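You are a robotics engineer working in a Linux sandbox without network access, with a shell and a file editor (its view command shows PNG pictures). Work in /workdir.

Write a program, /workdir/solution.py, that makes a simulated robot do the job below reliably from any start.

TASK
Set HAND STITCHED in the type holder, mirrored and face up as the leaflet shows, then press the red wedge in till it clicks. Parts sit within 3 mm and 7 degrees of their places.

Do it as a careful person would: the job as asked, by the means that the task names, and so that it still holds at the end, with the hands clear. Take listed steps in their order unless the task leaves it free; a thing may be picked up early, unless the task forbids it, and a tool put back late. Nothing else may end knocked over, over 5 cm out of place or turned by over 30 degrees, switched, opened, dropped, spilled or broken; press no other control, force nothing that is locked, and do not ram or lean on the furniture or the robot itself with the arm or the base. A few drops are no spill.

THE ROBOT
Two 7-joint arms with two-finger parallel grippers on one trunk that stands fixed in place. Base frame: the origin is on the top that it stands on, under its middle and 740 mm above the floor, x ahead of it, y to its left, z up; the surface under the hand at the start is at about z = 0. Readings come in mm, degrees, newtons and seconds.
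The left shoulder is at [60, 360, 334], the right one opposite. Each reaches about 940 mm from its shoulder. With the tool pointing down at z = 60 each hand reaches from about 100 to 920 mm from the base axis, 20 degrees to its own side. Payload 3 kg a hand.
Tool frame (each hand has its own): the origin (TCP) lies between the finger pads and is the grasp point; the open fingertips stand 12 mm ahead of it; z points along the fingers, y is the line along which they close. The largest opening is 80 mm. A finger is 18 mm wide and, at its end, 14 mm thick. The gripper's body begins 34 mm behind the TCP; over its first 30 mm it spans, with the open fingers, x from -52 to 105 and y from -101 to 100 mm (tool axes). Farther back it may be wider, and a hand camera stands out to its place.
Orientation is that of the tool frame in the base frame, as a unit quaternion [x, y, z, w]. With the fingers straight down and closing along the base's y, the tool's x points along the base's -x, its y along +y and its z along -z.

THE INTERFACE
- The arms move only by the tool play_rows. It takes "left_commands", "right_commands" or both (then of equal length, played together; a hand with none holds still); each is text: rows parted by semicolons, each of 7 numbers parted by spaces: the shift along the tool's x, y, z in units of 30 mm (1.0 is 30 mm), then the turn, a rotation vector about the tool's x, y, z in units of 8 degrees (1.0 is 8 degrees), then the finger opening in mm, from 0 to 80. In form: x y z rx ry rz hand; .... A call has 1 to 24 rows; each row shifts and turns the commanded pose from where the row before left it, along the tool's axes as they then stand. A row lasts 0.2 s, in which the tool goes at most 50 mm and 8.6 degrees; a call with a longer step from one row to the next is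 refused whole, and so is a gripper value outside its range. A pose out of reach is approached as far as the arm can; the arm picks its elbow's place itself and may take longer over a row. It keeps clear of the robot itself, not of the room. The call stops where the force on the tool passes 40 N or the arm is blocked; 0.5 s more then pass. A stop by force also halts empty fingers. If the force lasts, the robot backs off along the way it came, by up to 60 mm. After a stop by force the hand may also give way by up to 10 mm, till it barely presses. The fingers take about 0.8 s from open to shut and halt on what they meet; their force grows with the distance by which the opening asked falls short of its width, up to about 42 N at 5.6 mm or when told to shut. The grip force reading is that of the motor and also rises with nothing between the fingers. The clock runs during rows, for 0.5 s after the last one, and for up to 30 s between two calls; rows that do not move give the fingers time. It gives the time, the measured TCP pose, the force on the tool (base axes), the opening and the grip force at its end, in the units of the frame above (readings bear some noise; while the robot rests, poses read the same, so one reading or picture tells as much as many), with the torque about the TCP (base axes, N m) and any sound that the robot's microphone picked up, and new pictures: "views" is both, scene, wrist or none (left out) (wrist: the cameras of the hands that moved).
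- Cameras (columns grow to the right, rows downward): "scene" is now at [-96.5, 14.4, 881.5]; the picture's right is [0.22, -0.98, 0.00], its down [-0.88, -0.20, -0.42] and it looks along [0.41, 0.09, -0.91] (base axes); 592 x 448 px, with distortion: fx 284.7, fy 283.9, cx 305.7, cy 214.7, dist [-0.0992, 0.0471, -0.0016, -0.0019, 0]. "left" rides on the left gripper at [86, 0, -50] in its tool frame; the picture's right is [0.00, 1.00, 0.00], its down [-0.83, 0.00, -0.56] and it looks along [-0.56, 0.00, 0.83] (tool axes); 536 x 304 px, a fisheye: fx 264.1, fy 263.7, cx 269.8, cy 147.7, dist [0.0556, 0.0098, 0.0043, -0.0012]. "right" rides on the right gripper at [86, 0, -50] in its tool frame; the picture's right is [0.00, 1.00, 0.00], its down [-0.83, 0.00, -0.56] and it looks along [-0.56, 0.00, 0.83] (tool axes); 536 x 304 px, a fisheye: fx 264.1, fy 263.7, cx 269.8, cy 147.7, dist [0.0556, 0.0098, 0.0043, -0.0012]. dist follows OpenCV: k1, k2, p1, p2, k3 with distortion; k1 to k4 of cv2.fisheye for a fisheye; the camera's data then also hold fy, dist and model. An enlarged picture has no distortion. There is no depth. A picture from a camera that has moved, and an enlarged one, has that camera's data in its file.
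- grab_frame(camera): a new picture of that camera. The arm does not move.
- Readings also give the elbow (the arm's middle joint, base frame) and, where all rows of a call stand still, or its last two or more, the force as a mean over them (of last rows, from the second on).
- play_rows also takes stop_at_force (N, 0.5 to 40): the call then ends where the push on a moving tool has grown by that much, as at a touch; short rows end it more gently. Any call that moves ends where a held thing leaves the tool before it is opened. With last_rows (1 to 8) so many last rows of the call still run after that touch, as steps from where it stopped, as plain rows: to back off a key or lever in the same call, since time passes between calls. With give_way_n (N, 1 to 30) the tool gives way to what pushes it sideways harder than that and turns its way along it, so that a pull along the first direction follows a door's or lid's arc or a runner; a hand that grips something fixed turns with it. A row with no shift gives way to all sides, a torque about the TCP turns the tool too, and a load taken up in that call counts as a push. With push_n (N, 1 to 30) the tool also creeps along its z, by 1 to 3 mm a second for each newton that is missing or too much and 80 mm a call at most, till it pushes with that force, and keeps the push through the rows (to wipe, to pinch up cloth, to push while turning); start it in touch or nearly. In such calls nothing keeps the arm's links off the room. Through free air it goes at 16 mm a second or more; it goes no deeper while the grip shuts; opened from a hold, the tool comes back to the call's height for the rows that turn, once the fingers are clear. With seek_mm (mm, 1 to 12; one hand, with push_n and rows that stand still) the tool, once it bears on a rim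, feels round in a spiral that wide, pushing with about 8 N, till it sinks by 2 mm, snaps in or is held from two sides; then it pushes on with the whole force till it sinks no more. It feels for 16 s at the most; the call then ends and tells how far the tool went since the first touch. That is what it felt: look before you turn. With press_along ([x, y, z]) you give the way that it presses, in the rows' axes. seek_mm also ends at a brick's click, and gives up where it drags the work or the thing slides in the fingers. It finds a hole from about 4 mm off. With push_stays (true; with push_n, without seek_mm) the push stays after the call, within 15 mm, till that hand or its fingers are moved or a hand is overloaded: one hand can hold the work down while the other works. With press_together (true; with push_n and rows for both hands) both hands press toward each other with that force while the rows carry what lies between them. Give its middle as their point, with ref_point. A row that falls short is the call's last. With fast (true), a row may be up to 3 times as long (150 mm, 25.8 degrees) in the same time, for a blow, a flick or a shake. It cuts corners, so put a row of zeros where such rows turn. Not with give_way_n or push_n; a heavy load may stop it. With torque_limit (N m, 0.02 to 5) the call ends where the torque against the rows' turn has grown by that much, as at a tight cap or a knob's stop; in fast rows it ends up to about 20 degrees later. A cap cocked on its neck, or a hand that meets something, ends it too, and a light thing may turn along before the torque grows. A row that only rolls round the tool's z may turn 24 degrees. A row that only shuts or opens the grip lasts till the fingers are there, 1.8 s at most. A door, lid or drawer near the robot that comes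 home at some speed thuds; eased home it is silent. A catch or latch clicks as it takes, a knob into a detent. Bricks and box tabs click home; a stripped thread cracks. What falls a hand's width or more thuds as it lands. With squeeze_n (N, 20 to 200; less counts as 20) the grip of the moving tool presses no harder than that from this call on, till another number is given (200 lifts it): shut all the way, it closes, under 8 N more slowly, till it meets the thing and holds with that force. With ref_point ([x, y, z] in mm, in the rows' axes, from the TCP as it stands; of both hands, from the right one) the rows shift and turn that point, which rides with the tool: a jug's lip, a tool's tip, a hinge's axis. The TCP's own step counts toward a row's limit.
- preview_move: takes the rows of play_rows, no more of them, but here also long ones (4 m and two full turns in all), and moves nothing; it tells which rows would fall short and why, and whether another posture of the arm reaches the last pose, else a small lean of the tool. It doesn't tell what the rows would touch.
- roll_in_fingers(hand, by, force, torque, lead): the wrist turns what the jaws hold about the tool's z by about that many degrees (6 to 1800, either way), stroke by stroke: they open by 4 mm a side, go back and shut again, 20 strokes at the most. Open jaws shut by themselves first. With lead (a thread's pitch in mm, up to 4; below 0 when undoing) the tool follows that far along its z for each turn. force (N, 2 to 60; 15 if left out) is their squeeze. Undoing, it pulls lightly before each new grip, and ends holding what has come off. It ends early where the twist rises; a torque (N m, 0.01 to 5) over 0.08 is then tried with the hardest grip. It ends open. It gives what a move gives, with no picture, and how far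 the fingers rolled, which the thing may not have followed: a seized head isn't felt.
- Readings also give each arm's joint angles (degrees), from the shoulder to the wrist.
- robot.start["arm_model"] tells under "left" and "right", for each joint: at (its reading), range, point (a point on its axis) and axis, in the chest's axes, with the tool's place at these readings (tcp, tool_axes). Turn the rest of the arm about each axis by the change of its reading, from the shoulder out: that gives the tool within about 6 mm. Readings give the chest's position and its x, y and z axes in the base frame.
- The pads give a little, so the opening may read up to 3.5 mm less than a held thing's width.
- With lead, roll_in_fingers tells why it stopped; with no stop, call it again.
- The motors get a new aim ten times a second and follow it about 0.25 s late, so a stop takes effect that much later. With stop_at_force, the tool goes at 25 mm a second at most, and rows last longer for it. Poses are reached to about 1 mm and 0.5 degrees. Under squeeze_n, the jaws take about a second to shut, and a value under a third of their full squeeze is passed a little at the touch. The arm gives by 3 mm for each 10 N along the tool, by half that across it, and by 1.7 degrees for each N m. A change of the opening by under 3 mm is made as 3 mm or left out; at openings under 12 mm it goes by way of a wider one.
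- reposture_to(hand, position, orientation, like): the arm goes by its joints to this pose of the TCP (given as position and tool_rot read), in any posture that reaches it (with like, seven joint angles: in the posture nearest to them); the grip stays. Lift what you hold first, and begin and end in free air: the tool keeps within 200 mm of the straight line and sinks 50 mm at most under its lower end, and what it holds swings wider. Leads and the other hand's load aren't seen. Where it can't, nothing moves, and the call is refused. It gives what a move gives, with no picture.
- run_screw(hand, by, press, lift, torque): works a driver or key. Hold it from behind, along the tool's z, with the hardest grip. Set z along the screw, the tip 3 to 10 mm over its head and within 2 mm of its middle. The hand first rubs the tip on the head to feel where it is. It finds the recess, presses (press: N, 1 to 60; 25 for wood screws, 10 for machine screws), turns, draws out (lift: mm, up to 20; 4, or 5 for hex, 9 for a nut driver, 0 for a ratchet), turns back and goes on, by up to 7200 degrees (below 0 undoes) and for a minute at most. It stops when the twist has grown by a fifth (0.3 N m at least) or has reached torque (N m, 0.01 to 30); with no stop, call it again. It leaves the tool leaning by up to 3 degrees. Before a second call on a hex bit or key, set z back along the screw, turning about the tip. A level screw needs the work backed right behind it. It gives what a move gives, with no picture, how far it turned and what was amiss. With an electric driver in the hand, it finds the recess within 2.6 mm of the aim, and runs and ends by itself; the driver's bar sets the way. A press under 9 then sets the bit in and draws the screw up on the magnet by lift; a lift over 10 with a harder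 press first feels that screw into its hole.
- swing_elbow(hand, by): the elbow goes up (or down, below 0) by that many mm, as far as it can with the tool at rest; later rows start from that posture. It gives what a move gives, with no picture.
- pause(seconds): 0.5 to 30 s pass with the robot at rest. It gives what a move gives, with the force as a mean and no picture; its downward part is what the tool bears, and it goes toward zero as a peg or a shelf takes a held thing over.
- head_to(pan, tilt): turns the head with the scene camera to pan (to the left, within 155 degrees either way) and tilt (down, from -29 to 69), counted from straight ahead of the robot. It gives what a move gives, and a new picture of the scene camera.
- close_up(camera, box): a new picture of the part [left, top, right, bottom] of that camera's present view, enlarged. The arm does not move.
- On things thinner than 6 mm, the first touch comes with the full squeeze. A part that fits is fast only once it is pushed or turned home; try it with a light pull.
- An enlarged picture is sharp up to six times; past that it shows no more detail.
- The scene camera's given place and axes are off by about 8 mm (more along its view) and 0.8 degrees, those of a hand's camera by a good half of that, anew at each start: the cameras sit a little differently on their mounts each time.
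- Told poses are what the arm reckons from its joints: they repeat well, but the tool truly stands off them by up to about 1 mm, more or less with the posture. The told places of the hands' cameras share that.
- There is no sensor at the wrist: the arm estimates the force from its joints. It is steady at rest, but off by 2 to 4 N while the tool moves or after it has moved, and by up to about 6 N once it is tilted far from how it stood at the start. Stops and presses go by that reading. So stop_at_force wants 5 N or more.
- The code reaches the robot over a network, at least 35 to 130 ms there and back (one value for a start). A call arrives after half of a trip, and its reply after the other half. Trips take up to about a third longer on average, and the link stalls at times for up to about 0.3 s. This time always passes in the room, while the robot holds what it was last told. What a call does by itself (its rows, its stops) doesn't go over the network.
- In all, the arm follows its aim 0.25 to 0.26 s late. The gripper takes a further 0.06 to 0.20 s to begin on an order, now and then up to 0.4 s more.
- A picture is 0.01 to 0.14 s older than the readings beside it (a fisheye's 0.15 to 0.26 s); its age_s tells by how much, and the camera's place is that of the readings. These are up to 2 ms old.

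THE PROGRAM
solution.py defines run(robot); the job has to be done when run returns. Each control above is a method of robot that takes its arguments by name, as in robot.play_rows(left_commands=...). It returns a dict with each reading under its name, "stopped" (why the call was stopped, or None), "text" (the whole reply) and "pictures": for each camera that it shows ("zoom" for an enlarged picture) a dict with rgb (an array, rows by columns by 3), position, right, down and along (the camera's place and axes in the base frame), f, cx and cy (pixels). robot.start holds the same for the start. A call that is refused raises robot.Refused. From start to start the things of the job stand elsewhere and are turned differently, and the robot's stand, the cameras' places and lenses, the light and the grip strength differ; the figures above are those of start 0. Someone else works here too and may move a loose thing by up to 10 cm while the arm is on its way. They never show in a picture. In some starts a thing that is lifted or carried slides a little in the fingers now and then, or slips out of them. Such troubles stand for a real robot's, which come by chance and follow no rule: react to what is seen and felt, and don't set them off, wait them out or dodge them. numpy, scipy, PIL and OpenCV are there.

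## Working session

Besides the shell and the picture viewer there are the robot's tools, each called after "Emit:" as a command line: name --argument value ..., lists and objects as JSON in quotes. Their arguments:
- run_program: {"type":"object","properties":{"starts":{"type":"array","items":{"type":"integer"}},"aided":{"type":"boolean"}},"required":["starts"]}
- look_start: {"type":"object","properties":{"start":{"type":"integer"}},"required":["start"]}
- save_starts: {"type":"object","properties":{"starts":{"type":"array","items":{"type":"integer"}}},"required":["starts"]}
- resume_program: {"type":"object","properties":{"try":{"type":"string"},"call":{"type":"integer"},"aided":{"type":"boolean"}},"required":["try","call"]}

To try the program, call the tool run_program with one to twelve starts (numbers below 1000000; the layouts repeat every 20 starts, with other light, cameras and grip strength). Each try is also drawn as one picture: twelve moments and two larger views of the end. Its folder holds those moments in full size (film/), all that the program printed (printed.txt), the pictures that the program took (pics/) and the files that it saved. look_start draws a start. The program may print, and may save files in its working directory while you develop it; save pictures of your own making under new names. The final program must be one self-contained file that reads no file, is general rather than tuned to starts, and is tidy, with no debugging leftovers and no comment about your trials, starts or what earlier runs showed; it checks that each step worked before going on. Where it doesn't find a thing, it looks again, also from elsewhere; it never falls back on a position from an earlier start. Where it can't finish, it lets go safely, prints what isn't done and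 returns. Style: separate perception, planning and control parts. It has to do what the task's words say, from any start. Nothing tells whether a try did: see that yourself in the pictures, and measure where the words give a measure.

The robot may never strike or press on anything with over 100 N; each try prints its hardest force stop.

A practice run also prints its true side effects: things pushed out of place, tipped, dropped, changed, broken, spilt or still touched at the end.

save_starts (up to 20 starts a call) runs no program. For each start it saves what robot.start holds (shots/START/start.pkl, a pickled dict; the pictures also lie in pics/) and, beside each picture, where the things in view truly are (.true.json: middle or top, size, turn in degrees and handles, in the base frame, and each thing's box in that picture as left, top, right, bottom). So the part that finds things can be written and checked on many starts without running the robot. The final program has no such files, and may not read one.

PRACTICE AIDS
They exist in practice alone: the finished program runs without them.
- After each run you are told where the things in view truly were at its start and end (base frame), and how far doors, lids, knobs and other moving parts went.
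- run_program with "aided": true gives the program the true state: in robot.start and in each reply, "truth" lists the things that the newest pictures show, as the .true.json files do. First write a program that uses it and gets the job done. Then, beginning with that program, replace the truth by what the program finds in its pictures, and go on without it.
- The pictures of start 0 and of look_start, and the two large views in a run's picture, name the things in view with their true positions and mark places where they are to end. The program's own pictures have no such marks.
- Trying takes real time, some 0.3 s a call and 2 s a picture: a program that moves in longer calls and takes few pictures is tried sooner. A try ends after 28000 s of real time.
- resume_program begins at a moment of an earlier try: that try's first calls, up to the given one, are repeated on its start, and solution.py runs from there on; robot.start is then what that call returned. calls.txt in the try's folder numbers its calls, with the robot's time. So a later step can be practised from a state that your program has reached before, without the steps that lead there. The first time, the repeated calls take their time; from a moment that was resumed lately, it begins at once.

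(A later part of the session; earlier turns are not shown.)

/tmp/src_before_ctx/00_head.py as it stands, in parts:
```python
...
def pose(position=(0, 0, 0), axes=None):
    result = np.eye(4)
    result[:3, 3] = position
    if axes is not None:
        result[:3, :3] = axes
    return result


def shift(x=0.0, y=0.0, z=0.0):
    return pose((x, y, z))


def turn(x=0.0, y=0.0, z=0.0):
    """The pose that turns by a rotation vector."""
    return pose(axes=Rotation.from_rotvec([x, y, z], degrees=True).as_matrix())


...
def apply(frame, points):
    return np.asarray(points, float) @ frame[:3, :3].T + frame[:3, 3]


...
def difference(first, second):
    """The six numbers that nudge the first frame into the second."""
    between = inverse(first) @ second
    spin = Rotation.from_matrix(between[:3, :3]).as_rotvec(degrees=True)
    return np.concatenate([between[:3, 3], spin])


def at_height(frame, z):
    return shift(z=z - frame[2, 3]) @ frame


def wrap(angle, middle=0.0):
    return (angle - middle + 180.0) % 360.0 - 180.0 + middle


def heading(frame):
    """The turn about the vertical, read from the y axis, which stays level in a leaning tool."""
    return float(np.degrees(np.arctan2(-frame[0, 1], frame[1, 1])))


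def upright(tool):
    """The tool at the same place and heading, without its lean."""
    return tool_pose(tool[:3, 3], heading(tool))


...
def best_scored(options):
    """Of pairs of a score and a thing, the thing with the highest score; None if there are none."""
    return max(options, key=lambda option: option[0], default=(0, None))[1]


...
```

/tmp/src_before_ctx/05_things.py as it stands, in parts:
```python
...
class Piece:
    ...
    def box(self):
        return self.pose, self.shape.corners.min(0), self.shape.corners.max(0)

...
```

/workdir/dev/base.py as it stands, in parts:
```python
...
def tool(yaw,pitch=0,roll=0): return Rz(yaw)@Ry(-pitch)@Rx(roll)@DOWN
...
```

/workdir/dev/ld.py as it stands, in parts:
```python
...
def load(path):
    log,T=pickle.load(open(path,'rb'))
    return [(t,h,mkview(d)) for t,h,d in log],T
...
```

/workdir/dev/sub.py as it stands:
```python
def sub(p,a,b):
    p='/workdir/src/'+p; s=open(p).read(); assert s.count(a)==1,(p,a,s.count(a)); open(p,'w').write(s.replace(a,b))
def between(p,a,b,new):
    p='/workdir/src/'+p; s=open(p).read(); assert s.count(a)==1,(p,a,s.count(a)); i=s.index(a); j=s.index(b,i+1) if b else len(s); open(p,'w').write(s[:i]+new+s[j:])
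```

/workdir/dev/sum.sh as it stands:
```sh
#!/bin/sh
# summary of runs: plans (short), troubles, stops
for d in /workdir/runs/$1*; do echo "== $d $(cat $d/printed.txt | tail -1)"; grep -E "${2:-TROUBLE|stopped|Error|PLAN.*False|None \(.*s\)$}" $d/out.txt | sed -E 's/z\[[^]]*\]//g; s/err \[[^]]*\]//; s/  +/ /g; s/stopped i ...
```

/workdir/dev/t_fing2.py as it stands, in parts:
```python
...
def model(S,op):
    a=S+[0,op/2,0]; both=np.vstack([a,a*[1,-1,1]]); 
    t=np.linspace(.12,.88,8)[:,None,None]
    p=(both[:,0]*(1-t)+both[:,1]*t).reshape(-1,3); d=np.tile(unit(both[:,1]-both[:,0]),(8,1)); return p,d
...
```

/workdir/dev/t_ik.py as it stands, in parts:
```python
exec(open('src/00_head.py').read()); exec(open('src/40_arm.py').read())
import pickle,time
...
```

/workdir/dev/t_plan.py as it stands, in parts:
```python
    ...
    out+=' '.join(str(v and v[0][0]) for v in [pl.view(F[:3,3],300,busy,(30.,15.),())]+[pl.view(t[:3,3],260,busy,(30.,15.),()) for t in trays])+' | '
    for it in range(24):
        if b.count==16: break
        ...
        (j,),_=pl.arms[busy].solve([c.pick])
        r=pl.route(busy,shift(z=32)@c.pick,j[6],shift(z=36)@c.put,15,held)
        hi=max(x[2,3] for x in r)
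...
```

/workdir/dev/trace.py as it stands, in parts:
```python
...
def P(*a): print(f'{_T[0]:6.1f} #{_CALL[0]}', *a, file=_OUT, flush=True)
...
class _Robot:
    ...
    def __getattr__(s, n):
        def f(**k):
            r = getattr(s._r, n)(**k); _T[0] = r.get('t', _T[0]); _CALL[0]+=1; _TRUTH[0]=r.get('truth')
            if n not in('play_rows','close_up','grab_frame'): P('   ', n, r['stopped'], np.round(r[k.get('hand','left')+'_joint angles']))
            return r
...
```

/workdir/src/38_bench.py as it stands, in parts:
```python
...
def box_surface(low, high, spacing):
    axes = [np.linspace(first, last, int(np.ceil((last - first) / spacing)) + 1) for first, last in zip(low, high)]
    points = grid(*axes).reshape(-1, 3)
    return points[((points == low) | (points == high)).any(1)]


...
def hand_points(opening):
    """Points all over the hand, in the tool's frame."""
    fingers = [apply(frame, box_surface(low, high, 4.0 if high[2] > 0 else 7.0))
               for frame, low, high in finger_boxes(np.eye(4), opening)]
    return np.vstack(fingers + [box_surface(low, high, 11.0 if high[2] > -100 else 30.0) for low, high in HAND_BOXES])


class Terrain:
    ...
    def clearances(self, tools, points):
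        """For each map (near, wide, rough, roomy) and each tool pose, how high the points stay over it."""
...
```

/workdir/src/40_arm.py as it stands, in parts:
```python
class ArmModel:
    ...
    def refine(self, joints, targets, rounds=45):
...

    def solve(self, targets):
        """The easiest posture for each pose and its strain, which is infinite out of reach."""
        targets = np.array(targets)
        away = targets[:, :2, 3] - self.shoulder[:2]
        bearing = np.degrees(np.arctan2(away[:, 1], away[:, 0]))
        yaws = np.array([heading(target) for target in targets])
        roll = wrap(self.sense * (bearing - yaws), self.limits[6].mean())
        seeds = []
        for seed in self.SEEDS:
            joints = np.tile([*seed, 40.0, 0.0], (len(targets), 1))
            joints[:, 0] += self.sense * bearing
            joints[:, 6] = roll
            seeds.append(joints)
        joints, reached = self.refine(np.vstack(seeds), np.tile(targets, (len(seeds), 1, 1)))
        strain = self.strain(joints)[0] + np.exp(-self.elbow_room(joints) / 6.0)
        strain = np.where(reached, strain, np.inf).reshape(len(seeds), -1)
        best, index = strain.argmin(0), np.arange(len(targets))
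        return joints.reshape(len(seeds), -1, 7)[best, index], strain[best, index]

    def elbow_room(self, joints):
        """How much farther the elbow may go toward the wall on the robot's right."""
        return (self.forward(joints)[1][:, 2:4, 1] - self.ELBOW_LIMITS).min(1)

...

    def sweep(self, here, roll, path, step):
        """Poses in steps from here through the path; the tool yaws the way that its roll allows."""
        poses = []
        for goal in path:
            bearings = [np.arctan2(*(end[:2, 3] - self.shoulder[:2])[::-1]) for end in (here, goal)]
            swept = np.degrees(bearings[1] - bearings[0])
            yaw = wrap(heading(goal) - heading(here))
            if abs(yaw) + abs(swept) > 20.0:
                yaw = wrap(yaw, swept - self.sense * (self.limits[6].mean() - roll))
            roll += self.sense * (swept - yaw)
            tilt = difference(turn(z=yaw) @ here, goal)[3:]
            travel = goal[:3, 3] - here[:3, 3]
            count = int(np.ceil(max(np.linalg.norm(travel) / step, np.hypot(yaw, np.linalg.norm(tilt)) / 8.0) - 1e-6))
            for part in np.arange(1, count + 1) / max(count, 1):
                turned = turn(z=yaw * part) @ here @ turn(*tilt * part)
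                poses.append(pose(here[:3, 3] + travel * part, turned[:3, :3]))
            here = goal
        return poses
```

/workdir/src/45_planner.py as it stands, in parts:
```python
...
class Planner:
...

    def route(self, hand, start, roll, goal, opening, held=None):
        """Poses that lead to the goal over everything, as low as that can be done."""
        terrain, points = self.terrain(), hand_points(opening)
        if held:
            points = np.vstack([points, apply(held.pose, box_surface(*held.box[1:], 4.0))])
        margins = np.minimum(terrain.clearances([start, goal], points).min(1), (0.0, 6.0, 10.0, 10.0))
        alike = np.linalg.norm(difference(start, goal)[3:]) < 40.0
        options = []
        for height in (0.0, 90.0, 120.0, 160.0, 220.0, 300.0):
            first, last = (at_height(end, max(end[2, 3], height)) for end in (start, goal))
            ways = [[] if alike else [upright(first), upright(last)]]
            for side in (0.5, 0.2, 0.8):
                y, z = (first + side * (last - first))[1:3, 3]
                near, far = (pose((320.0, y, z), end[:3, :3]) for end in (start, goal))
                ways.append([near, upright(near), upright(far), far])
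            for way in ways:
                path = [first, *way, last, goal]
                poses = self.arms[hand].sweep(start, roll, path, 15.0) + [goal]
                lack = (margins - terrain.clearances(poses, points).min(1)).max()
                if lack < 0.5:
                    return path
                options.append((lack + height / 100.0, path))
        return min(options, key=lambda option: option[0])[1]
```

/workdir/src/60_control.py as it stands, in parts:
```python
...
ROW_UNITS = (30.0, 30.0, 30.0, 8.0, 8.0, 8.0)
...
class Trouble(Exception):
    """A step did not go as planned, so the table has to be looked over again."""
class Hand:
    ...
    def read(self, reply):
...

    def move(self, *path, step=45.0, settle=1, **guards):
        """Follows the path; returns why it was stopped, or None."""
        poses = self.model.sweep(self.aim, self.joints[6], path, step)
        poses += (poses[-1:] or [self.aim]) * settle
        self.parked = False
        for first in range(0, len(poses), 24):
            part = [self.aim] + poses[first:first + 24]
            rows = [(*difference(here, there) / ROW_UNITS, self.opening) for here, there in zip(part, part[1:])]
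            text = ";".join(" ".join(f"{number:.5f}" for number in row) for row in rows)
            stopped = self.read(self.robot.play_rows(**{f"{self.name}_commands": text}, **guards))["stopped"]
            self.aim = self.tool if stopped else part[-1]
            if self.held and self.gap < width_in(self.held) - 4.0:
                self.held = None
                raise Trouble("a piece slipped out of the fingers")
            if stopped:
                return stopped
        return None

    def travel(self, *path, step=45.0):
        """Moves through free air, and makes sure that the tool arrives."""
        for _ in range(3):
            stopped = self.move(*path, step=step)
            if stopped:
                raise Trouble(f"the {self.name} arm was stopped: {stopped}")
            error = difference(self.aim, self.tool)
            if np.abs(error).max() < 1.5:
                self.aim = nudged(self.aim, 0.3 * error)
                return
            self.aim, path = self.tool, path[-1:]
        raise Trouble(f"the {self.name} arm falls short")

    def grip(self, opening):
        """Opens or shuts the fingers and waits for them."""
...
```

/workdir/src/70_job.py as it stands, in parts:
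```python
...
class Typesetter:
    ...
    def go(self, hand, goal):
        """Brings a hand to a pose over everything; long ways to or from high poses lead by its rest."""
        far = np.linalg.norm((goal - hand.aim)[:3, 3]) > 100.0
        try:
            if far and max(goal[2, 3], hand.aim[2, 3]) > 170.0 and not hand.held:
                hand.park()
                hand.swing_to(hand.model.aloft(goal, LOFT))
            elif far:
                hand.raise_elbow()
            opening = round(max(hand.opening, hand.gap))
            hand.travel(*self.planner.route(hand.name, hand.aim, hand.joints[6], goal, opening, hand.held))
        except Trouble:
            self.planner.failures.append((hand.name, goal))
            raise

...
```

```bash
cd /workdir && cat > /tmp/ed.py <<'E'
exec(open('/workdir/dev/sub.py').read())
between('40_arm.py','    def solve(self','    def elbow_room(','''    def bearing(self, tool):
        x, y = tool[:2, 3] - self.shoulder[:2]
        return np.degrees(np.arctan2(y, x))

    def roll(self, tool):
        """About where the last joint stands in that pose, counted from the middle of its range."""
        return wrap(self.sense * (self.bearing(tool) - heading(tool)) - self.limits[6].mean())

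    def solve(self, targets):
        """The easiest posture for each pose and its strain, which is infinite out of reach."""
        bearings, rolls = np.array([(self.bearing(target), self.roll(target)) for target in targets]).T
        seeds = []
        for seed in self.SEEDS:
            joints = np.tile([*seed, 40.0, self.limits[6].mean()], (len(targets), 1))
            joints[:, 0] += self.sense * bearings
            joints[:, 6] += rolls
            seeds.append(joints)
        joints, reached = self.refine(np.vstack(seeds), np.tile(targets, (len(seeds), 1, 1)))
        strain = self.strain(joints)[0] + np.exp(-self.elbow_room(joints) / 6.0)
        strain = np.where(reached, strain, np.inf).reshape(len(seeds), -1)
        best, index = strain.argmin(0), np.arange(len(targets))
        wound_up = np.clip((np.abs(rolls) - 155.0) / 4.0, 0.0, 3.0)
        return joints.reshape(len(seeds), -1, 7)[best, index], strain[best, index] + wound_up

''')
between('40_arm.py','    def sweep(self','            for part in np.arange','''    def sweep(self, here, wrist, path, step, swing=8.0):
        """Poses in steps from here through the path; the tool yaws the way that the wrist's last joint allows."""
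        poses, roll = [], wrap(self.roll(here), wrist - self.limits[6].mean())
        for goal in path:
            swept, yaw = self.bearing(goal) - self.bearing(here), wrap(heading(goal) - heading(here))
            if abs(yaw) + abs(swept) > 20.0:
                yaw = wrap(yaw, swept + self.sense * roll)
            roll += self.sense * (swept - yaw)
            tilt = difference(turn(z=yaw) @ here, goal)[3:]
            travel = goal[:3, 3] - here[:3, 3]
            count = int(np.ceil(max(np.linalg.norm(travel) / step, np.linalg.norm([yaw, *tilt]) / swing) - 1e-6))
''')
between('45_planner.py','    def route(self',None,'''    def routes(self, hand, start, wrist, goal, opening, held=None):
        """The paths that lead to the goal over everything, lowest first; failing any, the least cramped one."""
        terrain, points = self.terrain(), hand_points(opening)
        if held:
            points = np.vstack([points, apply(held.pose, box_surface(*held.box[1:], 4.0))])
        margins = np.minimum(terrain.clearances([start, goal], points).min(1), (0.0, 6.0, 10.0, 10.0))
        alike = np.linalg.norm(difference(start, goal)[3:]) < 40.0
        options = []
        for height in (0.0, 90.0, 120.0, 160.0, 220.0, 300.0):
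            first, last = (at_height(end, max(end[2, 3], height)) for end in (start, goal))
            ways = [[] if alike else [upright(first), upright(last)]]
            for side in (0.5, 0.2, 0.8):
                y, z = (first + side * (last - first))[1:3, 3]
                near, far = (pose((320.0, y, z), end[:3, :3]) for end in (start, goal))
                ways.append([near, upright(near), upright(far), far])
            for way in ways:
                path = [first, *way, last, goal]
                poses = self.arms[hand].sweep(start, wrist, path, 15.0) + [goal]
                lack = (margins - terrain.clearances(poses, points).min(1)).max()
                options.append((lack, height, path))
                if lack < 0.5:
                    yield path
        if all(lack >= 0.5 for lack, _, _ in options):
            yield best_scored((-lack - height / 100.0, path) for lack, height, path in options)


''')
between('60_control.py','    def move(self','            self.aim = self.tool if stopped','''    def commands(self, poses):
        """The rows that lead from the present aim through these poses, as the robot takes them."""
        rows = [(*difference(here, there) / ROW_UNITS, self.opening) for here, there in zip([self.aim] + poses, poses)]
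        return {f"{self.name}_commands": ";".join(" ".join(f"{number:.5f}" for number in row) for row in rows)}

    def can_follow(self, path):
        """Whether the robot's own preview finds the whole path in reach."""
        poses = self.model.sweep(self.aim, self.joints[6], path, 250.0, 60.0)
        return not poses or "fall short" not in self.robot.preview_move(**self.commands(poses[:24]))["text"]

    def move(self, *path, step=45.0, settle=1, **guards):
        """Follows the path; returns why it was stopped, or None."""
        poses = self.model.sweep(self.aim, self.joints[6], path, step)
        poses += (poses[-1:] or [self.aim]) * settle
        self.parked = False
        for first in range(0, len(poses), 24):
            part = poses[first:first + 24]
            stopped = self.read(self.robot.play_rows(**self.commands(part), **guards))["stopped"]
''')
sub('60_control.py','''            self.aim, path = self.tool, path[-1:]
''','''            self.aim, path = self.tool, path[-1:]
            if np.abs(error).max() > 15.0:
                break
''')
sub('70_job.py','''            hand.travel(*self.planner.route(hand.name, hand.aim, hand.joints[6], goal, opening, hand.held))
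''','''            routes = self.planner.routes(hand.name, hand.aim, hand.joints[6], goal, opening, hand.held)
            path = next(filter(hand.can_follow, routes), None)
            if path is None:
                raise Trouble(f"the {hand.name} arm finds no way")
            hand.travel(*path)
''')
s=open('/workdir/dev/trace.py').read()
s=s.replace("""            if n not in('play_rows','close_up','grab_frame'):""","""            if n=='preview_move':
                if 'fall short' in r['text']: P('    PREVIEW', r['text'][-170:])
            elif n not in('play_rows','close_up','grab_frame'):""")
open('/workdir/dev/trace.py','w').write(s)
s=open('/workdir/dev/t_plan.py').read()
s=s.replace("r=pl.route(busy,shift(z=32)@c.pick,j[6],shift(z=36)@c.put,15,held)","r=next(pl.routes(busy,shift(z=32)@c.pick,j[6],shift(z=36)@c.put,15,held))").replace('range(24)','range(30)')
open('/workdir/dev/t_plan.py','w').write(s)
E
python /tmp/ed.py && ./build.sh && (OMP_NUM_THREADS=1 python dev/t_plan.py $(seq 20 29) > /tmp/plan_new_a.txt & OMP_NUM_THREADS=1 python dev/t_plan.py $(seq 30 39) > /tmp/plan_new_b.txt; wait; cat /tmp/plan_new_?.txt); python - <<'E'
import pickle,collections
o=pickle.load(open('/workdir/runs/025_start16/probe.pkl','rb'))
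print([x[-1] for x in o if 'fall short' not in x[-1]][:2])
E
```

```text
2181 solution.py
20 r r r |  _l0.7 Dr0.8 El0.7 Hl0.6 Cl0.6 Tl0.6 Il0.5 T>r2.2 Tr0.6 Sl0.5 _r1.6 D(-0,-12)r4.1 Dr0.4 Nr0.4 Ar0.4 Hr1.7 _>r2.0 _r0.4 #l0.4 6s
21 r r r |  _l0.5 Dr0.5 El0.6 Hl0.8 Cl0.8 Tl2.0 Ir0.7 T>r2.3 Tr0.4 Sr1.5 _r1.3 D(-0,-12)r3.4 Dr0.4 N>r1.9 Nr0.4 Ar0.6 H(25,0)l4.7 Hr0.4 _(25,5)r4.1 _r0.3 #(45,0)l1.9 #r1.4 9s
22 r r r |  _r0.4 Dr0.4 El0.8 Hr0.5 Cl1.0 Tl1.1 Il1.3 T>r2.2 Tr0.4 Sl1.5 _r0.5 D(-0,-12)r3.2 Dr0.5 Nr0.5 Ar0.5 H>l2.6v Hr0.8 _l2.7 #l3.0 6s
23 r r r |  _r1.7 Dr0.4 E>l2.3 Er0.7 Hr2.4 Cl1.6 Tl2.5 I>l2.1 Ir0.5 T(-0,6)r2.8 Tr0.3 Sl1.1 _l0.9 D(-0,-12)r5.1 Dr0.3 Nr0.3 Ar0.3 H>l2.5 Hl0.7 _>r2.1 _r0.4 #l0.5 9s
24 r r r |  _r0.6 Dr0.6 El0.8 Hl0.8 Cl1.1 Tl1.2 Ir0.8 T>r2.1 Tr0.3 Sl2.1 _l2.6 D(-0,-12)r3.6 Dr0.3 N>r1.9 Nr0.3 Ar0.7 H(-0,-12)r4.0 Hr0.3 _r3.0 #>l2.3 #r0.5 9s
25 r r r |  _r0.7 Dr0.3 Er1.6 H>l3.0 Hr1.2 Cr1.6 Tr2.7 Ir0.9 T>r2.0 Tr0.3 Sr2.9 _l2.0 D(-0,-12)r4.1 Dr0.3 N>r1.9 Nr0.3 Ar0.3 H(25,0)l4.0 Hr0.3 _(25,5)r4.1 _r0.3 #>l3.6 #(-30,0)l1.7 #r0.3 13s
26 r r r |  _l1.1 Dr0.3 El1.2 Hl1.3v Cl2.0 Tl1.0 Il1.0 T>r2.2 Tr0.6 Sl0.9 _r1.8 D(-0,-12)r4.5 Dr0.8 Nr0.9 Ar1.1 Hr2.8 _>r2.7 _l1.0v #l0.5 7s
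27 r r r |  _r0.4 Dr0.4 El0.8 Hl0.9 Cl1.0 Tr0.5 Ir1.6 Tl1.6 Sl2.0 _r0.6 Dr1.6 Nr0.3 Ar0.5 Hr0.8 _>l2.1 _r0.4 #>l2.2 #r0.6 6s
28 r r r |  _l0.5 Dr1.4 El0.7 Hl0.5 Cl0.6 Tl0.6 Il0.4 T>r2.4 Tr0.7 Sl0.6 _r0.6 D(-0,-12)r3.2 Dr0.6 Nr0.5 Ar0.5 Hr0.6 _r0.5 #>l2.9 #(45,0)r1.1^90 #r0.4 7s
29 r r r |  _r0.3 Dr0.3 El0.5 Hr0.4 Cl1.6 Tl0.6 Il0.6 T>r2.1 Tr0.4 Sl0.7 _l0.8 D(-0,-12)r3.2 Dr0.5 Nr0.4 Ar0.5 H(-0,-6)l2.6 Hl0.8 _r0.6 #>l2.5 #(-30,0)l0.8 #l0.9 9s
30 r r r |  _r0.4 Dr0.4 El0.5 Hl0.6 Cl0.6 Tl0.6 Il0.7 T>r2.2 Tr0.5 Sl0.8 _r0.6 D(-0,-12)r3.7 Dr0.6 Nr0.5 Ar0.6 Hr0.9 _l2.3 #l1.4 5s
31 r r r |  _r0.4 Dr0.5 El0.7 Hr0.8 Cl0.9 Tl1.1 Il1.2 T(-0,-6)r2.4 Tr0.4 Sl1.8 _r0.8 D(-0,12)r3.8 Dr0.6 Nr0.3 Ar0.6 H>l2.3 Hr0.5 _>l2.2 _r0.5 #>l2.1 #r0.5 9s
32 r r r |  _r0.8 Dr0.7 El0.8 Hl0.7 Cl0.6 Tl0.6 I>l2.4 Il0.5 T>r2.2 Tr0.5 Sl0.5 _l0.5 D(-0,-12)r3.6 Dr0.5 Nr0.4 Ar0.4 Hr0.6 _r0.5 #l0.3 6s
33 r r r |  _r0.8 Dr0.7 El2.4 Hl0.8 Cl1.1 Tl1.2 Il0.9 T>r2.2 Tr0.4 Sl2.2 _r0.6 D(-0,-12)r4.2 Dr0.3 Nr0.3 Ar0.4 Hr1.6 _l1.1 #l1.0 5s
34 r r r |  _r0.4 Dr0.3 El2.1 Hr0.6 Cl1.4 Tr0.4 Il0.9 Tl0.8 Sl0.7 _r0.5 Dr1.5 Nr0.4 Ar0.4 Hl0.4 _l0.3 #l0.3 3s
35 r r r |  _r0.8 Dr0.5 Er2.4 Hl1.9 Cr1.5 Tr1.7 Ir0.9 T>r2.1 Tr0.4 Sl1.5 _l1.3 D(-0,-12)r4.2 Dr0.4 N>r1.9 Nr0.3 Ar0.4 H(25,-5)l4.1^90 Hr0.3 _(-0,-12)r4.2 _r0.3 #>l2.8 #(45,0)l0.9 #r0.5 9s
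36 r r r |  _>l2.2 _r0.3 Dr0.5 Er1.5 H>l3.3 Hr1.6 Cr1.0 T>l2.1 Tr0.3 Ir0.7 T(-0,-12)r3.0 Tr0.3 Sr1.4 _(25,0)l3.0 _r0.3 D(25,0)r4.2 Dr0.4 N>r2.0 Nr0.3 Ar0.4 H(25,0)l4.0 Hr0.3 _(25,5)r4.9 _r0.3 #l1.2 19s
37 r r r |  _r0.4 Dr0.3 E>l2.2 Er0.6 Hr1.5 Cr1.6 T>r2.0 Tr0.3 Ir1.6 Tl1.8 Sl1.6 _r0.4 D(-0,-12)r3.9 Dr0.3 Nr0.3 Ar0.3 Hl0.6 _l0.5 #l0.5 8s
38 r r l |  _r2.0 Dr0.3 E(-0,-18)l4.9 El0.3v Hr0.4 Cl0.3 Tl0.3 Il0.3 Tr0.7 S>l2.0 Sl0.3 _l0.7 Dr1.2 Nr1.5 Ar1.9 H>l2.4 Hl0.3 _l1.6 #>l4.3 #(-30,0)l1.9^90 #l0.9 8s
39 r r l |  _l0.7 Dr0.6 El0.6 Hr1.8 Cl0.4 Tr1.1 Il0.4 T>l2.0 Tl0.4 S>l1.9 Sl0.4 _r2.7 Dr2.1 Nr2.3 Ar2.9 H>l2.3 Hl0.4 _>r2.2 _l0.7 #(-0,6)l4.2 #(45,0)r1.0 #l0.4 12s
[]
```

Emit:
run_program --starts '[199,196,181,184]'

```text
start 199: the program ran to its end; ended at 698 s after 466 calls; force stops 0; side effects: none; picture: runs/027_start199/film.png
truly, at the start (base frame, mm): type holder middle [263.0, -63.0, 13.0], turned -166.0 degrees; spacer block middle [293.0, -378.0, 15.0], turned 3.0 degrees; letter d type middle [236.0, 256.0, 17.0], turned -81.0 degrees; letter e type middle [328.0, -340.0, 17.0], turned 1.0 degrees; letter h type middle [245.0, -355.0, 17.0], turned 92.0 degrees; letter c type middle [367.0, -302.0, 17.0], turned -131.0 degrees; letter t type middle [292.0, -273.0, 17.0], turned -153.0 degrees; letter i type middle [329.0, -272.0, 17.0], turned -1.0 degrees; letter t type middle [242.0, 206.0, 17.0], turned -83.0 degrees; letter s type middle [245.0, -255.0, 17.0], turned -88.0 degrees; spacer block middle [286.0, 262.0, 15.0], turned -77.0 degrees; letter d type middle [348.0, 169.0, 17.0], turned -79.0 degrees; letter n type middle [249.0, 156.0, 17.0], turned 100.0 degrees; letter a type middle [298.0, 163.0, 17.0], turned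 -77.0 degrees; letter h type middle [335.0, 268.0, 17.0], turned -77.0 degrees; spacer block middle [342.0, 219.0, 15.0], turned 6.0 degrees
truly, at the end (base frame, mm): type holder middle [263.0, -63.0, 13.0], turned -166.0 degrees; spacer block middle [362.0, -39.0, 26.0], turned 14.0 degrees; letter d type middle [236.0, -70.0, 28.0], turned -166.0 degrees; letter e type middle [336.0, -45.0, 28.0], turned -166.0 degrees; letter h type middle [195.0, -80.0, 28.0], turned 14.0 degrees; letter c type middle [309.0, -52.0, 28.0], turned -166.0 degrees; letter t type middle [273.0, -61.0, 28.0], turned -166.0 degrees; letter i type middle [285.0, -58.0, 28.0], turned 14.0 degrees; letter t type middle [296.0, -55.0, 28.0], turned -166.0 degrees; letter s type middle [260.0, -64.0, 28.0], turned -166.0 degrees; spacer block middle [248.0, -67.0, 26.0], turned 14.0 degrees; letter d type middle [350.0, -42.0, 28.0], turned -166.0 degrees; letter n type middle [222.0, -73.0, 28.0], turned -166.0 degrees; letter a type middle [208.0, -76.0, 28.0], turned -166.0 degrees; letter h type middle [323.0, -49.0, 28.0], turned -166.0 degrees; spacer block middle [182.0, -82.0, 26.0], turned 13.0 degrees
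The line is set and the wedge has clicked in.

start 196: the program ran to its end; ended at 1634 s after 1056 calls; force stops 0; side effects: none; picture: runs/027_start196/film.png
truly, at the start (base frame, mm): type holder middle [247.0, 179.0, 13.0], turned -40.0 degrees; spacer block middle [287.0, -168.0, 15.0], turned -93.0 degrees; letter d type middle [261.0, 470.0, 17.0], turned -95.0 degrees; letter e type middle [350.0, -170.0, 17.0], turned 42.0 degrees; letter h type middle [253.0, -164.0, 17.0], turned -57.0 degrees; letter c type middle [342.0, -123.0, 17.0], turned -91.0 degrees; letter t type middle [284.0, -70.0, 17.0], turned -115.0 degrees; letter i type middle [338.0, -82.0, 17.0], turned 146.0 degrees; letter t type middle [255.0, 420.0, 17.0], turned -97.0 degrees; letter s type middle [248.0, -63.0, 17.0], turned -94.0 degrees; spacer block middle [310.0, 464.0, 15.0], turned -91.0 degrees; letter d type middle [348.0, 359.0, 17.0], turned -93.0 degrees; letter n type middle [249.0, 371.0, 17.0], turned 86.0 degrees; letter a type middle [298.0, 365.0, 17.0], turned -91.0 degrees; letter h type middle [360.0, 458.0, 17.0], turned -91.0 degrees; spacer block middle [354.0, 408.0, 15.0], turned -8.0 degrees
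truly, at the end (base frame, mm): type holder middle [247.0, 179.0, 13.0], turned -40.0 degrees; spacer block middle [259.0, 169.0, 26.0], turned 140.0 degrees; letter d type middle [269.0, 161.0, 28.0], turned -40.0 degrees; letter e type middle [189.0, 227.0, 28.0], turned -40.0 degrees; letter h type middle [200.0, 218.0, 28.0], turned -40.0 degrees; letter c type middle [211.0, 209.0, 28.0], turned -40.0 degrees; letter t type middle [221.0, 200.0, 28.0], turned -40.0 degrees; letter i type middle [230.0, 193.0, 28.0], turned -40.0 degrees; letter t type middle [239.0, 186.0, 28.0], turned -40.0 degrees; letter s type middle [250.0, 176.0, 28.0], turned -40.0 degrees; spacer block middle [311.0, 125.0, 26.0], turned -40.0 degrees; letter d type middle [178.0, 236.0, 28.0], turned -40.0 degrees; letter n type middle [280.0, 151.0, 28.0], turned 140.0 degrees; letter a type middle [290.0, 143.0, 28.0], turned -40.0 degrees; letter h type middle [301.0, 133.0, 28.0], turned -40.0 degrees; spacer block middle [169.0, 244.0, 26.0], turned -40.0 degrees
The line is set and the wedge has clicked in.

start 181: the program ran to its end; ended at 734 s after 468 calls; force stops 0; side effects: none; picture: runs/027_start181/film.png
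truly, at the start (base frame, mm): type holder middle [309.0, 96.0, 13.0], turned 161.0 degrees; spacer block middle [294.0, -154.0, 15.0], turned -87.0 degrees; letter d type middle [233.0, 434.0, 17.0], turned -89.0 degrees; letter e type middle [344.0, -154.0, 17.0], turned -90.0 degrees; letter h type middle [244.0, -154.0, 17.0], turned 92.0 degrees; letter c type middle [334.0, -123.0, 17.0], turned 29.0 degrees; letter t type middle [294.0, -54.0, 17.0], turned -95.0 degrees; letter i type middle [333.0, -55.0, 17.0], turned 130.0 degrees; letter t type middle [233.0, 384.0, 17.0], turned -91.0 degrees; letter s type middle [244.0, -54.0, 17.0], turned -88.0 degrees; spacer block middle [283.0, 434.0, 15.0], turned -85.0 degrees; letter d type middle [333.0, 334.0, 17.0], turned -87.0 degrees; letter n type middle [233.0, 334.0, 17.0], turned 92.0 degrees; letter a type middle [283.0, 334.0, 17.0], turned -85.0 degrees; letter h type middle [333.0, 434.0, 17.0], turned -85.0 degrees; spacer block middle [333.0, 384.0, 15.0], turned -2.0 degrees
truly, at the end (base frame, mm): type holder middle [309.0, 96.0, 13.0], turned 161.0 degrees; spacer block middle [405.0, 63.0, 26.0], turned -19.0 degrees; letter d type middle [282.0, 106.0, 28.0], turned 161.0 degrees; letter e type middle [380.0, 72.0, 28.0], turned 161.0 degrees; letter h type middle [367.0, 76.0, 28.0], turned 161.0 degrees; letter c type middle [354.0, 81.0, 28.0], turned 161.0 degrees; letter t type middle [340.0, 85.0, 28.0], turned 161.0 degrees; letter i type middle [330.0, 89.0, 28.0], turned 161.0 degrees; letter t type middle [319.0, 93.0, 28.0], turned 161.0 degrees; letter s type middle [306.0, 98.0, 28.0], turned 161.0 degrees; spacer block middle [230.0, 124.0, 26.0], turned 161.0 degrees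; letter d type middle [393.0, 67.0, 28.0], turned 161.0 degrees; letter n type middle [269.0, 110.0, 28.0], turned 161.0 degrees; letter a type middle [255.0, 115.0, 28.0], turned 161.0 degrees; letter h type middle [242.0, 120.0, 28.0], turned 161.0 degrees; spacer block middle [294.0, 102.0, 26.0], turned -19.0 degrees
The line is set and the wedge has clicked in.

start 184: the program ran to its end; ended at 619 s after 414 calls; force stops 0; side effects: none; picture: runs/027_start184/film.png
truly, at the start (base frame, mm): type holder middle [301.0, 115.0, 13.0], turned 147.0 degrees; spacer block middle [296.0, -226.0, 15.0], turned -63.0 degrees; letter d type middle [246.0, 403.0, 17.0], turned -85.0 degrees; letter e type middle [339.0, -212.0, 17.0], turned -93.0 degrees; letter h type middle [264.0, -198.0, 17.0], turned 79.0 degrees; letter c type middle [354.0, -176.0, 17.0], turned 173.0 degrees; letter t type middle [294.0, -110.0, 17.0], turned -98.0 degrees; letter i type middle [366.0, -135.0, 17.0], turned -108.0 degrees; letter t type middle [249.0, 353.0, 17.0], turned -87.0 degrees; letter s type middle [244.0, -108.0, 17.0], turned -91.0 degrees; spacer block middle [296.0, 406.0, 15.0], turned -81.0 degrees; letter d type middle [352.0, 309.0, 17.0], turned -83.0 degrees; letter n type middle [252.0, 303.0, 17.0], turned 96.0 degrees; letter a type middle [302.0, 306.0, 17.0], turned -81.0 degrees; letter h type middle [346.0, 409.0, 17.0], turned -81.0 degrees; spacer block middle [349.0, 359.0, 15.0], turned 2.0 degrees
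truly, at the end (base frame, mm): type holder middle [301.0, 115.0, 13.0], turned 147.0 degrees; spacer block middle [288.0, 124.0, 26.0], turned 147.0 degrees; letter d type middle [277.0, 131.0, 28.0], turned 147.0 degrees; letter e type middle [364.0, 74.0, 28.0], turned 147.0 degrees; letter h type middle [352.0, 82.0, 28.0], turned 147.0 degrees; letter c type middle [341.0, 89.0, 28.0], turned 147.0 degrees; letter t type middle [329.0, 97.0, 28.0], turned 147.0 degrees; letter i type middle [319.0, 103.0, 28.0], turned -33.0 degrees; letter t type middle [310.0, 109.0, 28.0], turned 147.0 degrees; letter s type middle [298.0, 117.0, 28.0], turned 147.0 degrees; spacer block middle [231.0, 161.0, 26.0], turned 146.0 degrees; letter d type middle [376.0, 66.0, 28.0], turned 147.0 degrees; letter n type middle [266.0, 139.0, 28.0], turned 147.0 degrees; letter a type middle [254.0, 146.0, 28.0], turned 147.0 degrees; letter h type middle [242.0, 154.0, 28.0], turned -33.0 degrees; spacer block middle [386.0, 59.0, 26.0], turned -33.0 degrees
The line is set and the wedge has clicked in.
```

```bash
cd /workdir; dev/sum.sh 027 'TROUBLE|stopped|Error|PREVIEW|None \(.*s\)$' 200 | awk '{k=$2; sub(/#/,"",k); if ($3=="PREVIEW" && prev=="PREVIEW") {n++; next} if (n) print "   (+" n " previews)"; n=0; prev=$3; print}'
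```

```text
== /workdir/runs/027_start181 The line is set and the wedge has clicked in.
 371.9 #242 PREVIEW right hand would fall short: row 1 (row 1: the arm would meet the other arm; short by 0.0 mm and 6.0 degrees; another posture of the arm reaches the last pose)
   (+1 previews)
 715.2 #450 move right [[214.5 129.2 57. ] h160.9 l-0.0] 6 6.0 F [ 0.7 -0.2 0.7] gap 0.0 q [ 40 28 29 132 -31 26 -67] STOP 8 (right hand): guard
== /workdir/runs/027_start184 The line is set and the wedge has clicked in.
== /workdir/runs/027_start196 The line is set and the wedge has clicked in.
 285.8 #185 find_again v39 <T [389.3 39.5 10.8] h-145.1 m0.78> => None (0.0s)
 285.8 #185 TROUBLE the type T is not where it was
 382.2 #249 TROUBLE a piece slipped out of the fingers
 719.8 #450 PREVIEW right hand would fall short: row 7 (row 7: the arm would meet the other arm; short by 25.0 mm and 28.0 degrees; another posture of the arm reaches the last pose)
 741.0 #459 TROUBLE the right arm falls short
 798.5 #495 PREVIEW right hand would fall short: row 5 (row 5: the arm would meet the other arm; short by 32.0 mm and 9.0 degrees; another posture of the arm reaches the last pose)
 818.5 #503 TROUBLE a piece slipped out of the fingers
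 878.9 #539 PREVIEW right hand would fall short: row 5 (row 5: the arm is stretched; short by 35.0 mm and 9.0 degrees; another posture of the arm reaches the last pose)
 900.6 #548 TROUBLE the right arm falls short
 963.1 #585 PREVIEW left hand would fall short: row 1 (row 1: joint 4 at its end (1 is at the shoulder); short by 102.0 mm and 0.0 degrees; another posture of the arm reaches the last pose)
   (+23 previews)
 963.1 #608 TROUBLE the left arm finds no way
1024.0 #643 PREVIEW right hand would fall short: row 5 (row 5: the arm is stretched; short by 35.0 mm and 10.0 degrees; another posture of the arm reaches the last pose)
1046.7 #653 TROUBLE the right arm falls short
1109.0 #690 PREVIEW left hand would fall short: row 1 (row 1: the arm would meet the robot's body; short by 70.0 mm and 0.0 degrees; another posture of the arm reaches the last pose)
   (+23 previews)
1109.0 #713 TROUBLE the left arm finds no way
1153.5 #743 PREVIEW right hand would fall short: row 5 (row 5: the arm is stretched; short by 26.0 mm and 7.0 degrees; another posture of the arm reaches the last pose)
   (+24 previews)
1178.8 #774 TROUBLE the left arm finds no way
1238.7 #809 PREVIEW right hand would fall short: row 5 (row 5: the arm is stretched; short by 35.0 mm and 9.0 degrees; another posture of the arm reaches the last pose)
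1260.4 #818 TROUBLE the right arm falls short
1507.6 #975 PREVIEW right hand would fall short: row 4 (row 4: the arm is stretched; short by 30.0 mm and 12.0 degrees; another posture of the arm reaches the last pose)
== /workdir/runs/027_start199 The line is set and the wedge has clicked in.
 679.2 #449 move left [[166.3 -86.5 57. ] h-166.4 l-0.0] 6 6.0 F [-1.1 -1. 0.5] gap 0.0 q [ 55 20 19 144 -20 18 -75] STOP 8 (left hand): guard
```

```bash
cd /workdir && f=runs/027_start196/out.txt; awk '$1>=710 && $1<=745 || $1>=955 && $1<=965|| $1>=1100 && $1<=1110 || $1>=1172 && $1<=1180' $f | grep -v "PREVIEW left" | sed -E 's/z\[[^]]*\]//g; s/  +/ /g; s/F \[[^]]*\]//; s/\. / /g' | cut -c1-190; grep PLAN $f | awk '$1>740' | sed -E 's/z\[[^]]*\]//g; s/  +/ /g; s/\. / /g' | cut -c1-190
```

```text
 710.7 #442 move right [[264.1 164.4 96.9] h-40.1 l-0.0] 5 err [-0.1 -0.4 0.3 -0 0.3 0.1]  gap 15.2 q [ 73 24 -4 125 4 31 106] 
 710.7 #443 fit_held v91 <_ [ 3.9 0 13 ] h-0.0 m0.90> => <_ [ 3.7 -0 13.8] h-0.0 m0.97> (0.0s)
 710.7 #444 fit_holder (v92) [[246.2 179.4 0 ] h-40.1 l0.0] => ([[246.2 179.5 0 ] h-40.0 l0.0], 0.53) (0.0s)
 710.7 #444 find_set v92 8 nominal 4.0 => <S [ 5.5 0 26.7] h0.0 m0.95> (0.0s)
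 714.7 #445 move right [[265.3 163.5 40.1] h-40.0 l0.1] 6 12.0 err [-0.5 0.1 0.1 -0 0.2 0 ]  gap 15.2 q [ 72 32 -3 123 5 25 105] 
 716.7 #446 move right [[261.2 166.9 40.1] h-40.0 l0.1] 1 9.0 err [-1.4 0.2 0.4 -0 0.2 0.2]  gap 15.2 q [ 73 32 -3 123 4 25 106] 
 718.4 #447 move right 0 err [0 0 0 0 0 0.]  gap 24.2 q [ 73 32 -3 123 4 25 106] 
 719.8 #448 move right [[261.2 166.9 88.1] h-40.0 l0.1] 1 err [-0.3 0.1 0.4 -0 0.2 0.2]  gap 24.2 q [ 73 26 -4 124 4 30 106] 
 719.8 #449 find_set v93 9 nominal 16.5 => <_ [17.8 0 25.9] h-0.0 m0.62> (0.0s)
 719.8 #449 PLAN 10 Carry(4.19 right <D [260.4 469.8 15.7] h-96.4 m0.86> [[260 466.9 26.3] h-96.4 l25.0] -> [[332.7 241.2 21.3] h23.6 l25.0] False) (0.9s)
 719.8 #450 PREVIEW right hand would fall short: row 7 (row 7: the arm would meet the other arm; short by 25.0 mm and 28.0 degrees; another posture of the arm reaches the last pose)
 733.5 #454 move right [[257.6 444.7 74.3] h-96.4 l25.0] 7 err [-0.9 -0.6 0.1 -0.2 -0 -0 ]  gap 24.2 q [ 49 72 42 66 -56 35 -164] 
 733.5 #455 find_again v94 <D [260.4 469.8 15.7] h-96.4 m0.86> => <D [260.6 469.8 15.7] h-95.1 m0.84> (0.0s)
 733.5 #455 find_pieces v94 => () (0.0s)
 736.1 #456 move right [[260.4 466.8 26.3] h-95.1 l25.0] 6 9.0 err [ 8.4 0.2 -17 0.1 -0.2 -0.2]  gap 24.2 q [ 54 81 43 51 -53 38 -172] 
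 737.9 #457 move right 0 err [0 0 0 0 0 0.]  gap 0.0 q [ 54 81 43 51 -53 38 -172] 
 739.5 #458 move right 0 err [0 0 0 0 0 0.]  gap 10.0 q [ 54 81 43 51 -53 38 -172] 
 741.0 #459 move right [[260.4 466.8 74.3] h-95.1 l25.0] 1 err [ 8.5 -0 -16.8 0.1 -0.2 -0.2]  gap 10.0 q [ 52 75 44 56 -52 40 -171] 
 741.0 #459 TROUBLE the right arm falls short
 741.8 #460 move right [[260.4 467.4 93.2] h-94.8 l24.8] 1 err [-0.1 -0 0.2 0 0 0 ]  gap 10.0 q [ 52 75 44 56 -52 40 -171] 
 743.2 #461 move right [[260.4 467.4 200 ] h-94.8 l24.8] 2 err [ 0.5 0.2 -1 0 0 0 ]  gap 10.0 q [ 50 65 48 59 -49 47 -172] 
 960.6 #583 reposture_to None [ -0 -38 0 120 0 98 -0.]
 963.1 #584 reposture_to None [ -3 -19 -17 162 -53 35 -74.]
 963.1 #586 PREVIEW eft hand would fall short: row 1, 2, 3, 4 (row 1: the arm would meet the robot's body; short by 16.0 mm and 0.0 degrees; another posture of the arm reaches the last pose)
 963.1 #587 PREVIEW nd would fall short: row 1, 2, 3, 4 (row 1: joint 4 at its end (1 is at the shoulder); short by 12.0 mm and 0.0 degrees; another posture of the arm reaches the last pose)
 963.1 #590 PREVIEW hand would fall short: row 1, 2, 3, 4, 5 (row 1: the arm would meet the robot's body; short by 18.0 mm and 0.0 degrees; another posture of the arm reaches the last pose)
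 963.1 #591 PREVIEW would fall short: row 1, 2, 3, 4, 5 (row 1: joint 4 at its end (1 is at the shoulder); short by 11.0 mm and 0.0 degrees; another posture of the arm reaches the last pose)
 963.1 #592 PREVIEW hand would fall short: row 1, 2, 3, 4, 5 (row 1: the arm would meet the robot's body; short by 14.0 mm and 0.0 degrees; another posture of the arm reaches the last pose)
 963.1 #594 PREVIEW hand would fall short: row 1, 2, 3, 4, 5 (row 1: the arm would meet the robot's body; short by 17.0 mm and 0.0 degrees; another posture of the arm reaches the last pose)
 963.1 #595 PREVIEW would fall short: row 1, 2, 3, 4, 5 (row 1: joint 4 at its end (1 is at the shoulder); short by 11.0 mm and 0.0 degrees; another posture of the arm reaches the last pose)
 963.1 #596 PREVIEW hand would fall short: row 1, 2, 3, 4, 5 (row 1: the arm would meet the robot's body; short by 24.0 mm and 0.0 degrees; another posture of the arm reaches the last pose)
 963.1 #598 PREVIEW hand would fall short: row 1, 2, 3, 4, 5 (row 1: the arm would meet the robot's body; short by 18.0 mm and 0.0 degrees; another posture of the arm reaches the last pose)
 963.1 #599 PREVIEW nd would fall short: row 1, 3, 4, 5 (row 1: joint 4 at its end (1 is at the shoulder); short by 10.0 mm and 0.0 degrees; another posture of the arm reaches the last pose)
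 963.1 #600 PREVIEW hand would fall short: row 1, 2, 3, 4, 5 (row 1: the arm would meet the robot's body; short by 21.0 mm and 0.0 degrees; another posture of the arm reaches the last pose)
 963.1 #603 PREVIEW eft hand would fall short: row 5, 6 (row 5: joint 4 at its end (1 is at the shoulder); short by 83.0 mm and 1.0 degrees; another posture of the arm reaches the last pose)
 963.1 #608 TROUBLE the left arm finds no way
1106.2 #688 reposture_to None [ -0 -38 0 120 0 98 -0.]
1109.0 #689 reposture_to None [-13 -16 -3 159 -43 40 -78.]
1109.0 #697 PREVIEW eft hand would fall short: row 4, 5 (row 4: joint 4 at its end (1 is at the shoulder); short by 52.0 mm and 0.0 degrees; another posture of the arm reaches the last pose)
1109.0 #713 TROUBLE the left arm finds no way
1176.5 #749 reposture_to None [ -1 -38 0 120 1 98 -1.]
1178.8 #750 reposture_to None [ -7 -18 -16 162 -40 34 4.]
1178.8 #756 PREVIEW eft hand would fall short: row 4, 5 (row 4: joint 4 at its end (1 is at the shoulder); short by 84.0 mm and 0.0 degrees; another posture of the arm reaches the last pose)
1178.8 #757 PREVIEW ft hand would fall short: row 4, 5 (row 4: joint 4 at its end (1 is at the shoulder); short by 103.0 mm and 0.0 degrees; another posture of the arm reaches the last pose)
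1178.8 #758 PREVIEW eft hand would fall short: row 4, 5 (row 4: joint 4 at its end (1 is at the shoulder); short by 58.0 mm and 0.0 degrees; another posture of the arm reaches the last pose)
1178.8 #760 PREVIEW eft hand would fall short: row 4, 5 (row 4: joint 4 at its end (1 is at the shoulder); short by 76.0 mm and 0.0 degrees; another posture of the arm reaches the last pose)
1178.8 #762 PREVIEW hand would fall short: row 1, 2, 3, 4, 5 (row 1: the arm would meet the robot's body; short by 16.0 mm and 0.0 degrees; another posture of the arm reaches the last pose)
1178.8 #764 PREVIEW eft hand would fall short: row 4, 5 (row 4: joint 4 at its end (1 is at the shoulder); short by 68.0 mm and 0.0 degrees; another posture of the arm reaches the last pose)
1178.8 #766 PREVIEW hand would fall short: row 1, 2, 3, 4, 5 (row 1: the arm would meet the robot's body; short by 14.0 mm and 0.0 degrees; another posture of the arm reaches the last pose)
1178.8 #774 TROUBLE the left arm finds no way
 790.6 #493 PLAN 10 Carry(6.19 right <D [260.9 469.6 15.7] h-96.3 m0.85> [[260.5 466.6 26.3] h-96.3 l25.0] -> [[332.7 241.2 21.3] h23.7 l25.0] False) (2.3s)
 870.8 #537 PLAN 10 Carry(6.73 right <D [260.7 471.6 15.7] h-97.6 m0.86> [[260.3 468.7 26.3] h-97.6 l25.0] -> [[292.7 261.1 21.3] h22.4 l25.0] False) (2.4s)
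 952.3 #582 PLAN 10 Carry(8.25 left <D [260.4 471.7 15.7] h-97.4 m0.86> [[260 468.8 26.3] h-97.4 l25.0] -> [[412.9 159.6 21.3] h-7.4 l25.0] False) (2.6s)
1014.7 #641 PLAN 10 Carry(9.19 right <D [260.4 471.7 15.8] h-96.3 m0.87> [[260.1 468.7 26.3] h-96.3 l25.0] -> [[327.1 240.3 21.3] h173.7 l25.0] False) (2.6s)
1097.8 #687 PLAN 10 Carry(10.72 left <D [260.5 471.6 15.7] h-97.6 m0.84> [[260.8 468.6 26.3] h-95.1 l25.0] -> [[372.4 198.3 21.3] h-35.1 l25.0] False) (2.7s)
1166.9 #748 PLAN 10 Carry(11.33 left <D [261 472 15.8] h-96.2 m0.88> [[265.8 469.3 26.7] h-6.2 l-0.0] -> [[414.6 82 22 ] h23.8 l-0.0] False) (2.7s)
1230.3 #807 PLAN 10 Carry(11.60 right <D [260.6 471.7 15.7] h-97.7 m0.86> [[260.2 468.8 26.3] h-97.7 l25.0] -> [[327.1 240.4 21.3] h172.3 l25.0] False) (2.7s)
1313.6 #852 PLAN 10 Carry(13.09 left <D [260.5 471.6 15.7] h-97.2 m0.85> [[263.1 469.1 27.4] h-15.0 l25.0] -> [[412.9 239.2 22.7] h-15.0 l25.0] False) (2.3s)
1349.9 #871 PLAN 10 Carry(2.97 right <D [408.9 239.8 10.7] h-105.3 m0.82> [[408.2 237.2 23 ] h74.7 l-0.0] -> [[270.5 159 39 ] h140.0 l-0.0] True) (0.1s)
1375.6 #888 PLAN 11 Carry(1.96 right <N [248.5 370.7 15.8] h-94.4 m0.88> [[248.5 370.7 27 ] h175.6 l-0.0] -> [[290 260 22.] h175.6 l-0.0] False) (0.9s)
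1401.2 #905 PLAN 11 Carry(0.27 right <N [290.7 260.1 10.8] h-94.3 m0.93> [[290.5 257.4 23 ] h85.7 l-0.0] -> [[281.2 150 39 ] h139.9 l-0.0] True) (0.1s)
1427.2 #922 PLAN 12 Carry(0.44 right <A [297.9 364.8 15.8] h-90.7 m0.91> [[297.9 362.1 28 ] h89.3 l-0.0] -> [[291.8 140.8 39 ] h139.9 l-0.0] True) (0.1s)
1447.6 #937 PLAN 13 Carry(4.02 left <H [359.3 457.5 15.8] h89.6 m0.91> [[359.3 454.5 26.3] h-90.4 l25.0] -> [[412.6 198.5 21.3] h-30.4 l25.0] False) (1.0s)
1482.8 #957 PLAN 13 Carry(0.27 right <H [409.7 199.6 10.8] h149.5 m0.85> [[412 198.3 23 ] h149.5 l-0.0] -> [[302.4 131.7 39 ] h140.0 l-0.0] True) (0.1s)
1507.6 #974 PLAN 14 Carry(4.88 right <_ [309.9 463.3 14.9] h88.8 m0.74> [[309.1 460.4 24.1] h-93.7 l25.0] -> [[293 259.8 19.1] h-3.7 l25.0] False) (0.9s)
1549.8 #995 PLAN 14 Carry(0.31 right <_ [290.1 261.1 9.9] h-3.5 m0.73> [[294.3 260.9 23 ] h176.5 l-0.0] -> [[313.6 122.6 39 ] h140.1 l-0.0] True) (0.1s)
1575.5 #1012 PLAN 15 Carry(1.23 left <# [ 242.7 -112.5 16 ] h77.7 m0.86> [[ 242.4 -114.1 28 ] h-102.3 l-0.0] -> [[323.8 114.1 39 ] h-40.0 l-0.0] True) (0.1s)
```

```bash
cd /workdir && grep -n "260.*46[0-9].*l25" runs/026_start176/out.txt | sed -E 's/z\[[^]]*\]//g; s/  +/ /g; s/F \[[^]]*\]//; s/\. / /g' | cut -c1-170 | head -5; sed -n '452,457p' runs/027_start196/calls.txt | cut -c1-100
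cat > solution.py <<'E'
import numpy as np
from scipy.spatial.transform import Rotation
def run(robot):
    def down(r, dz=48):
        R = Rotation.from_quat(r['right_tool_rot']).as_matrix()
        v = R.T @ np.array([2.8, 22.1, -dz]) / 30
        print(np.round(r['right_joint angles']), r['right_elbow'], r['left_elbow'], robot.preview_move(right_commands=';'.join([' '.join(f'{x:.4f}' for x in (*v / 4, 0, 0, 0, 24))] * 4))['text'])
    down(robot.start)
    r = robot.swing_elbow(hand='right', by=200.0); print(r['stopped']); down(r)
E
```

```text
294: 448.5 #260 PLAN 10 Carry(4.23 right <D [261.3 469.2 15.7] h-95.3 m0.87> [[261 466.3 26.3] h-95.3 l25.0] -> [[332.7 241.2 21.3] h24.7 l25.0] False) (0.9s)
299: 459.0 #264 move right [[260.4 466.8 26.3] h-95.2 l25.0] 6 9.0 err [ 5.4 0.7 -11.7 0.1 -0.1 -0 ]  gap 23.9 q [ 48 92 68 48 -82 48 -168] 
301: 461.8 #266 move right [[260.4 466.8 58.3] h-95.2 l25.0] 1 err [ 5.1 0.1 -11.7 0.1 -0.1 -0 ]  gap 14.6 q [ 46 86 64 53 -76 47 -166] 
302: 462.8 #267 move right [[260.4 466.8 58.3] h-95.2 l25.0] 1 err [0.2 0.2 0.3 0.1 0 0.1]  gap 14.6 q [ 48 88 63 51 -76 46 -167] 
452 726.5 s play_rows
453 731.9 s play_rows
454 733.5 s play_rows
455 733.6 s close_up
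456 736.1 s play_rows
457 737.9 s play_rows
```

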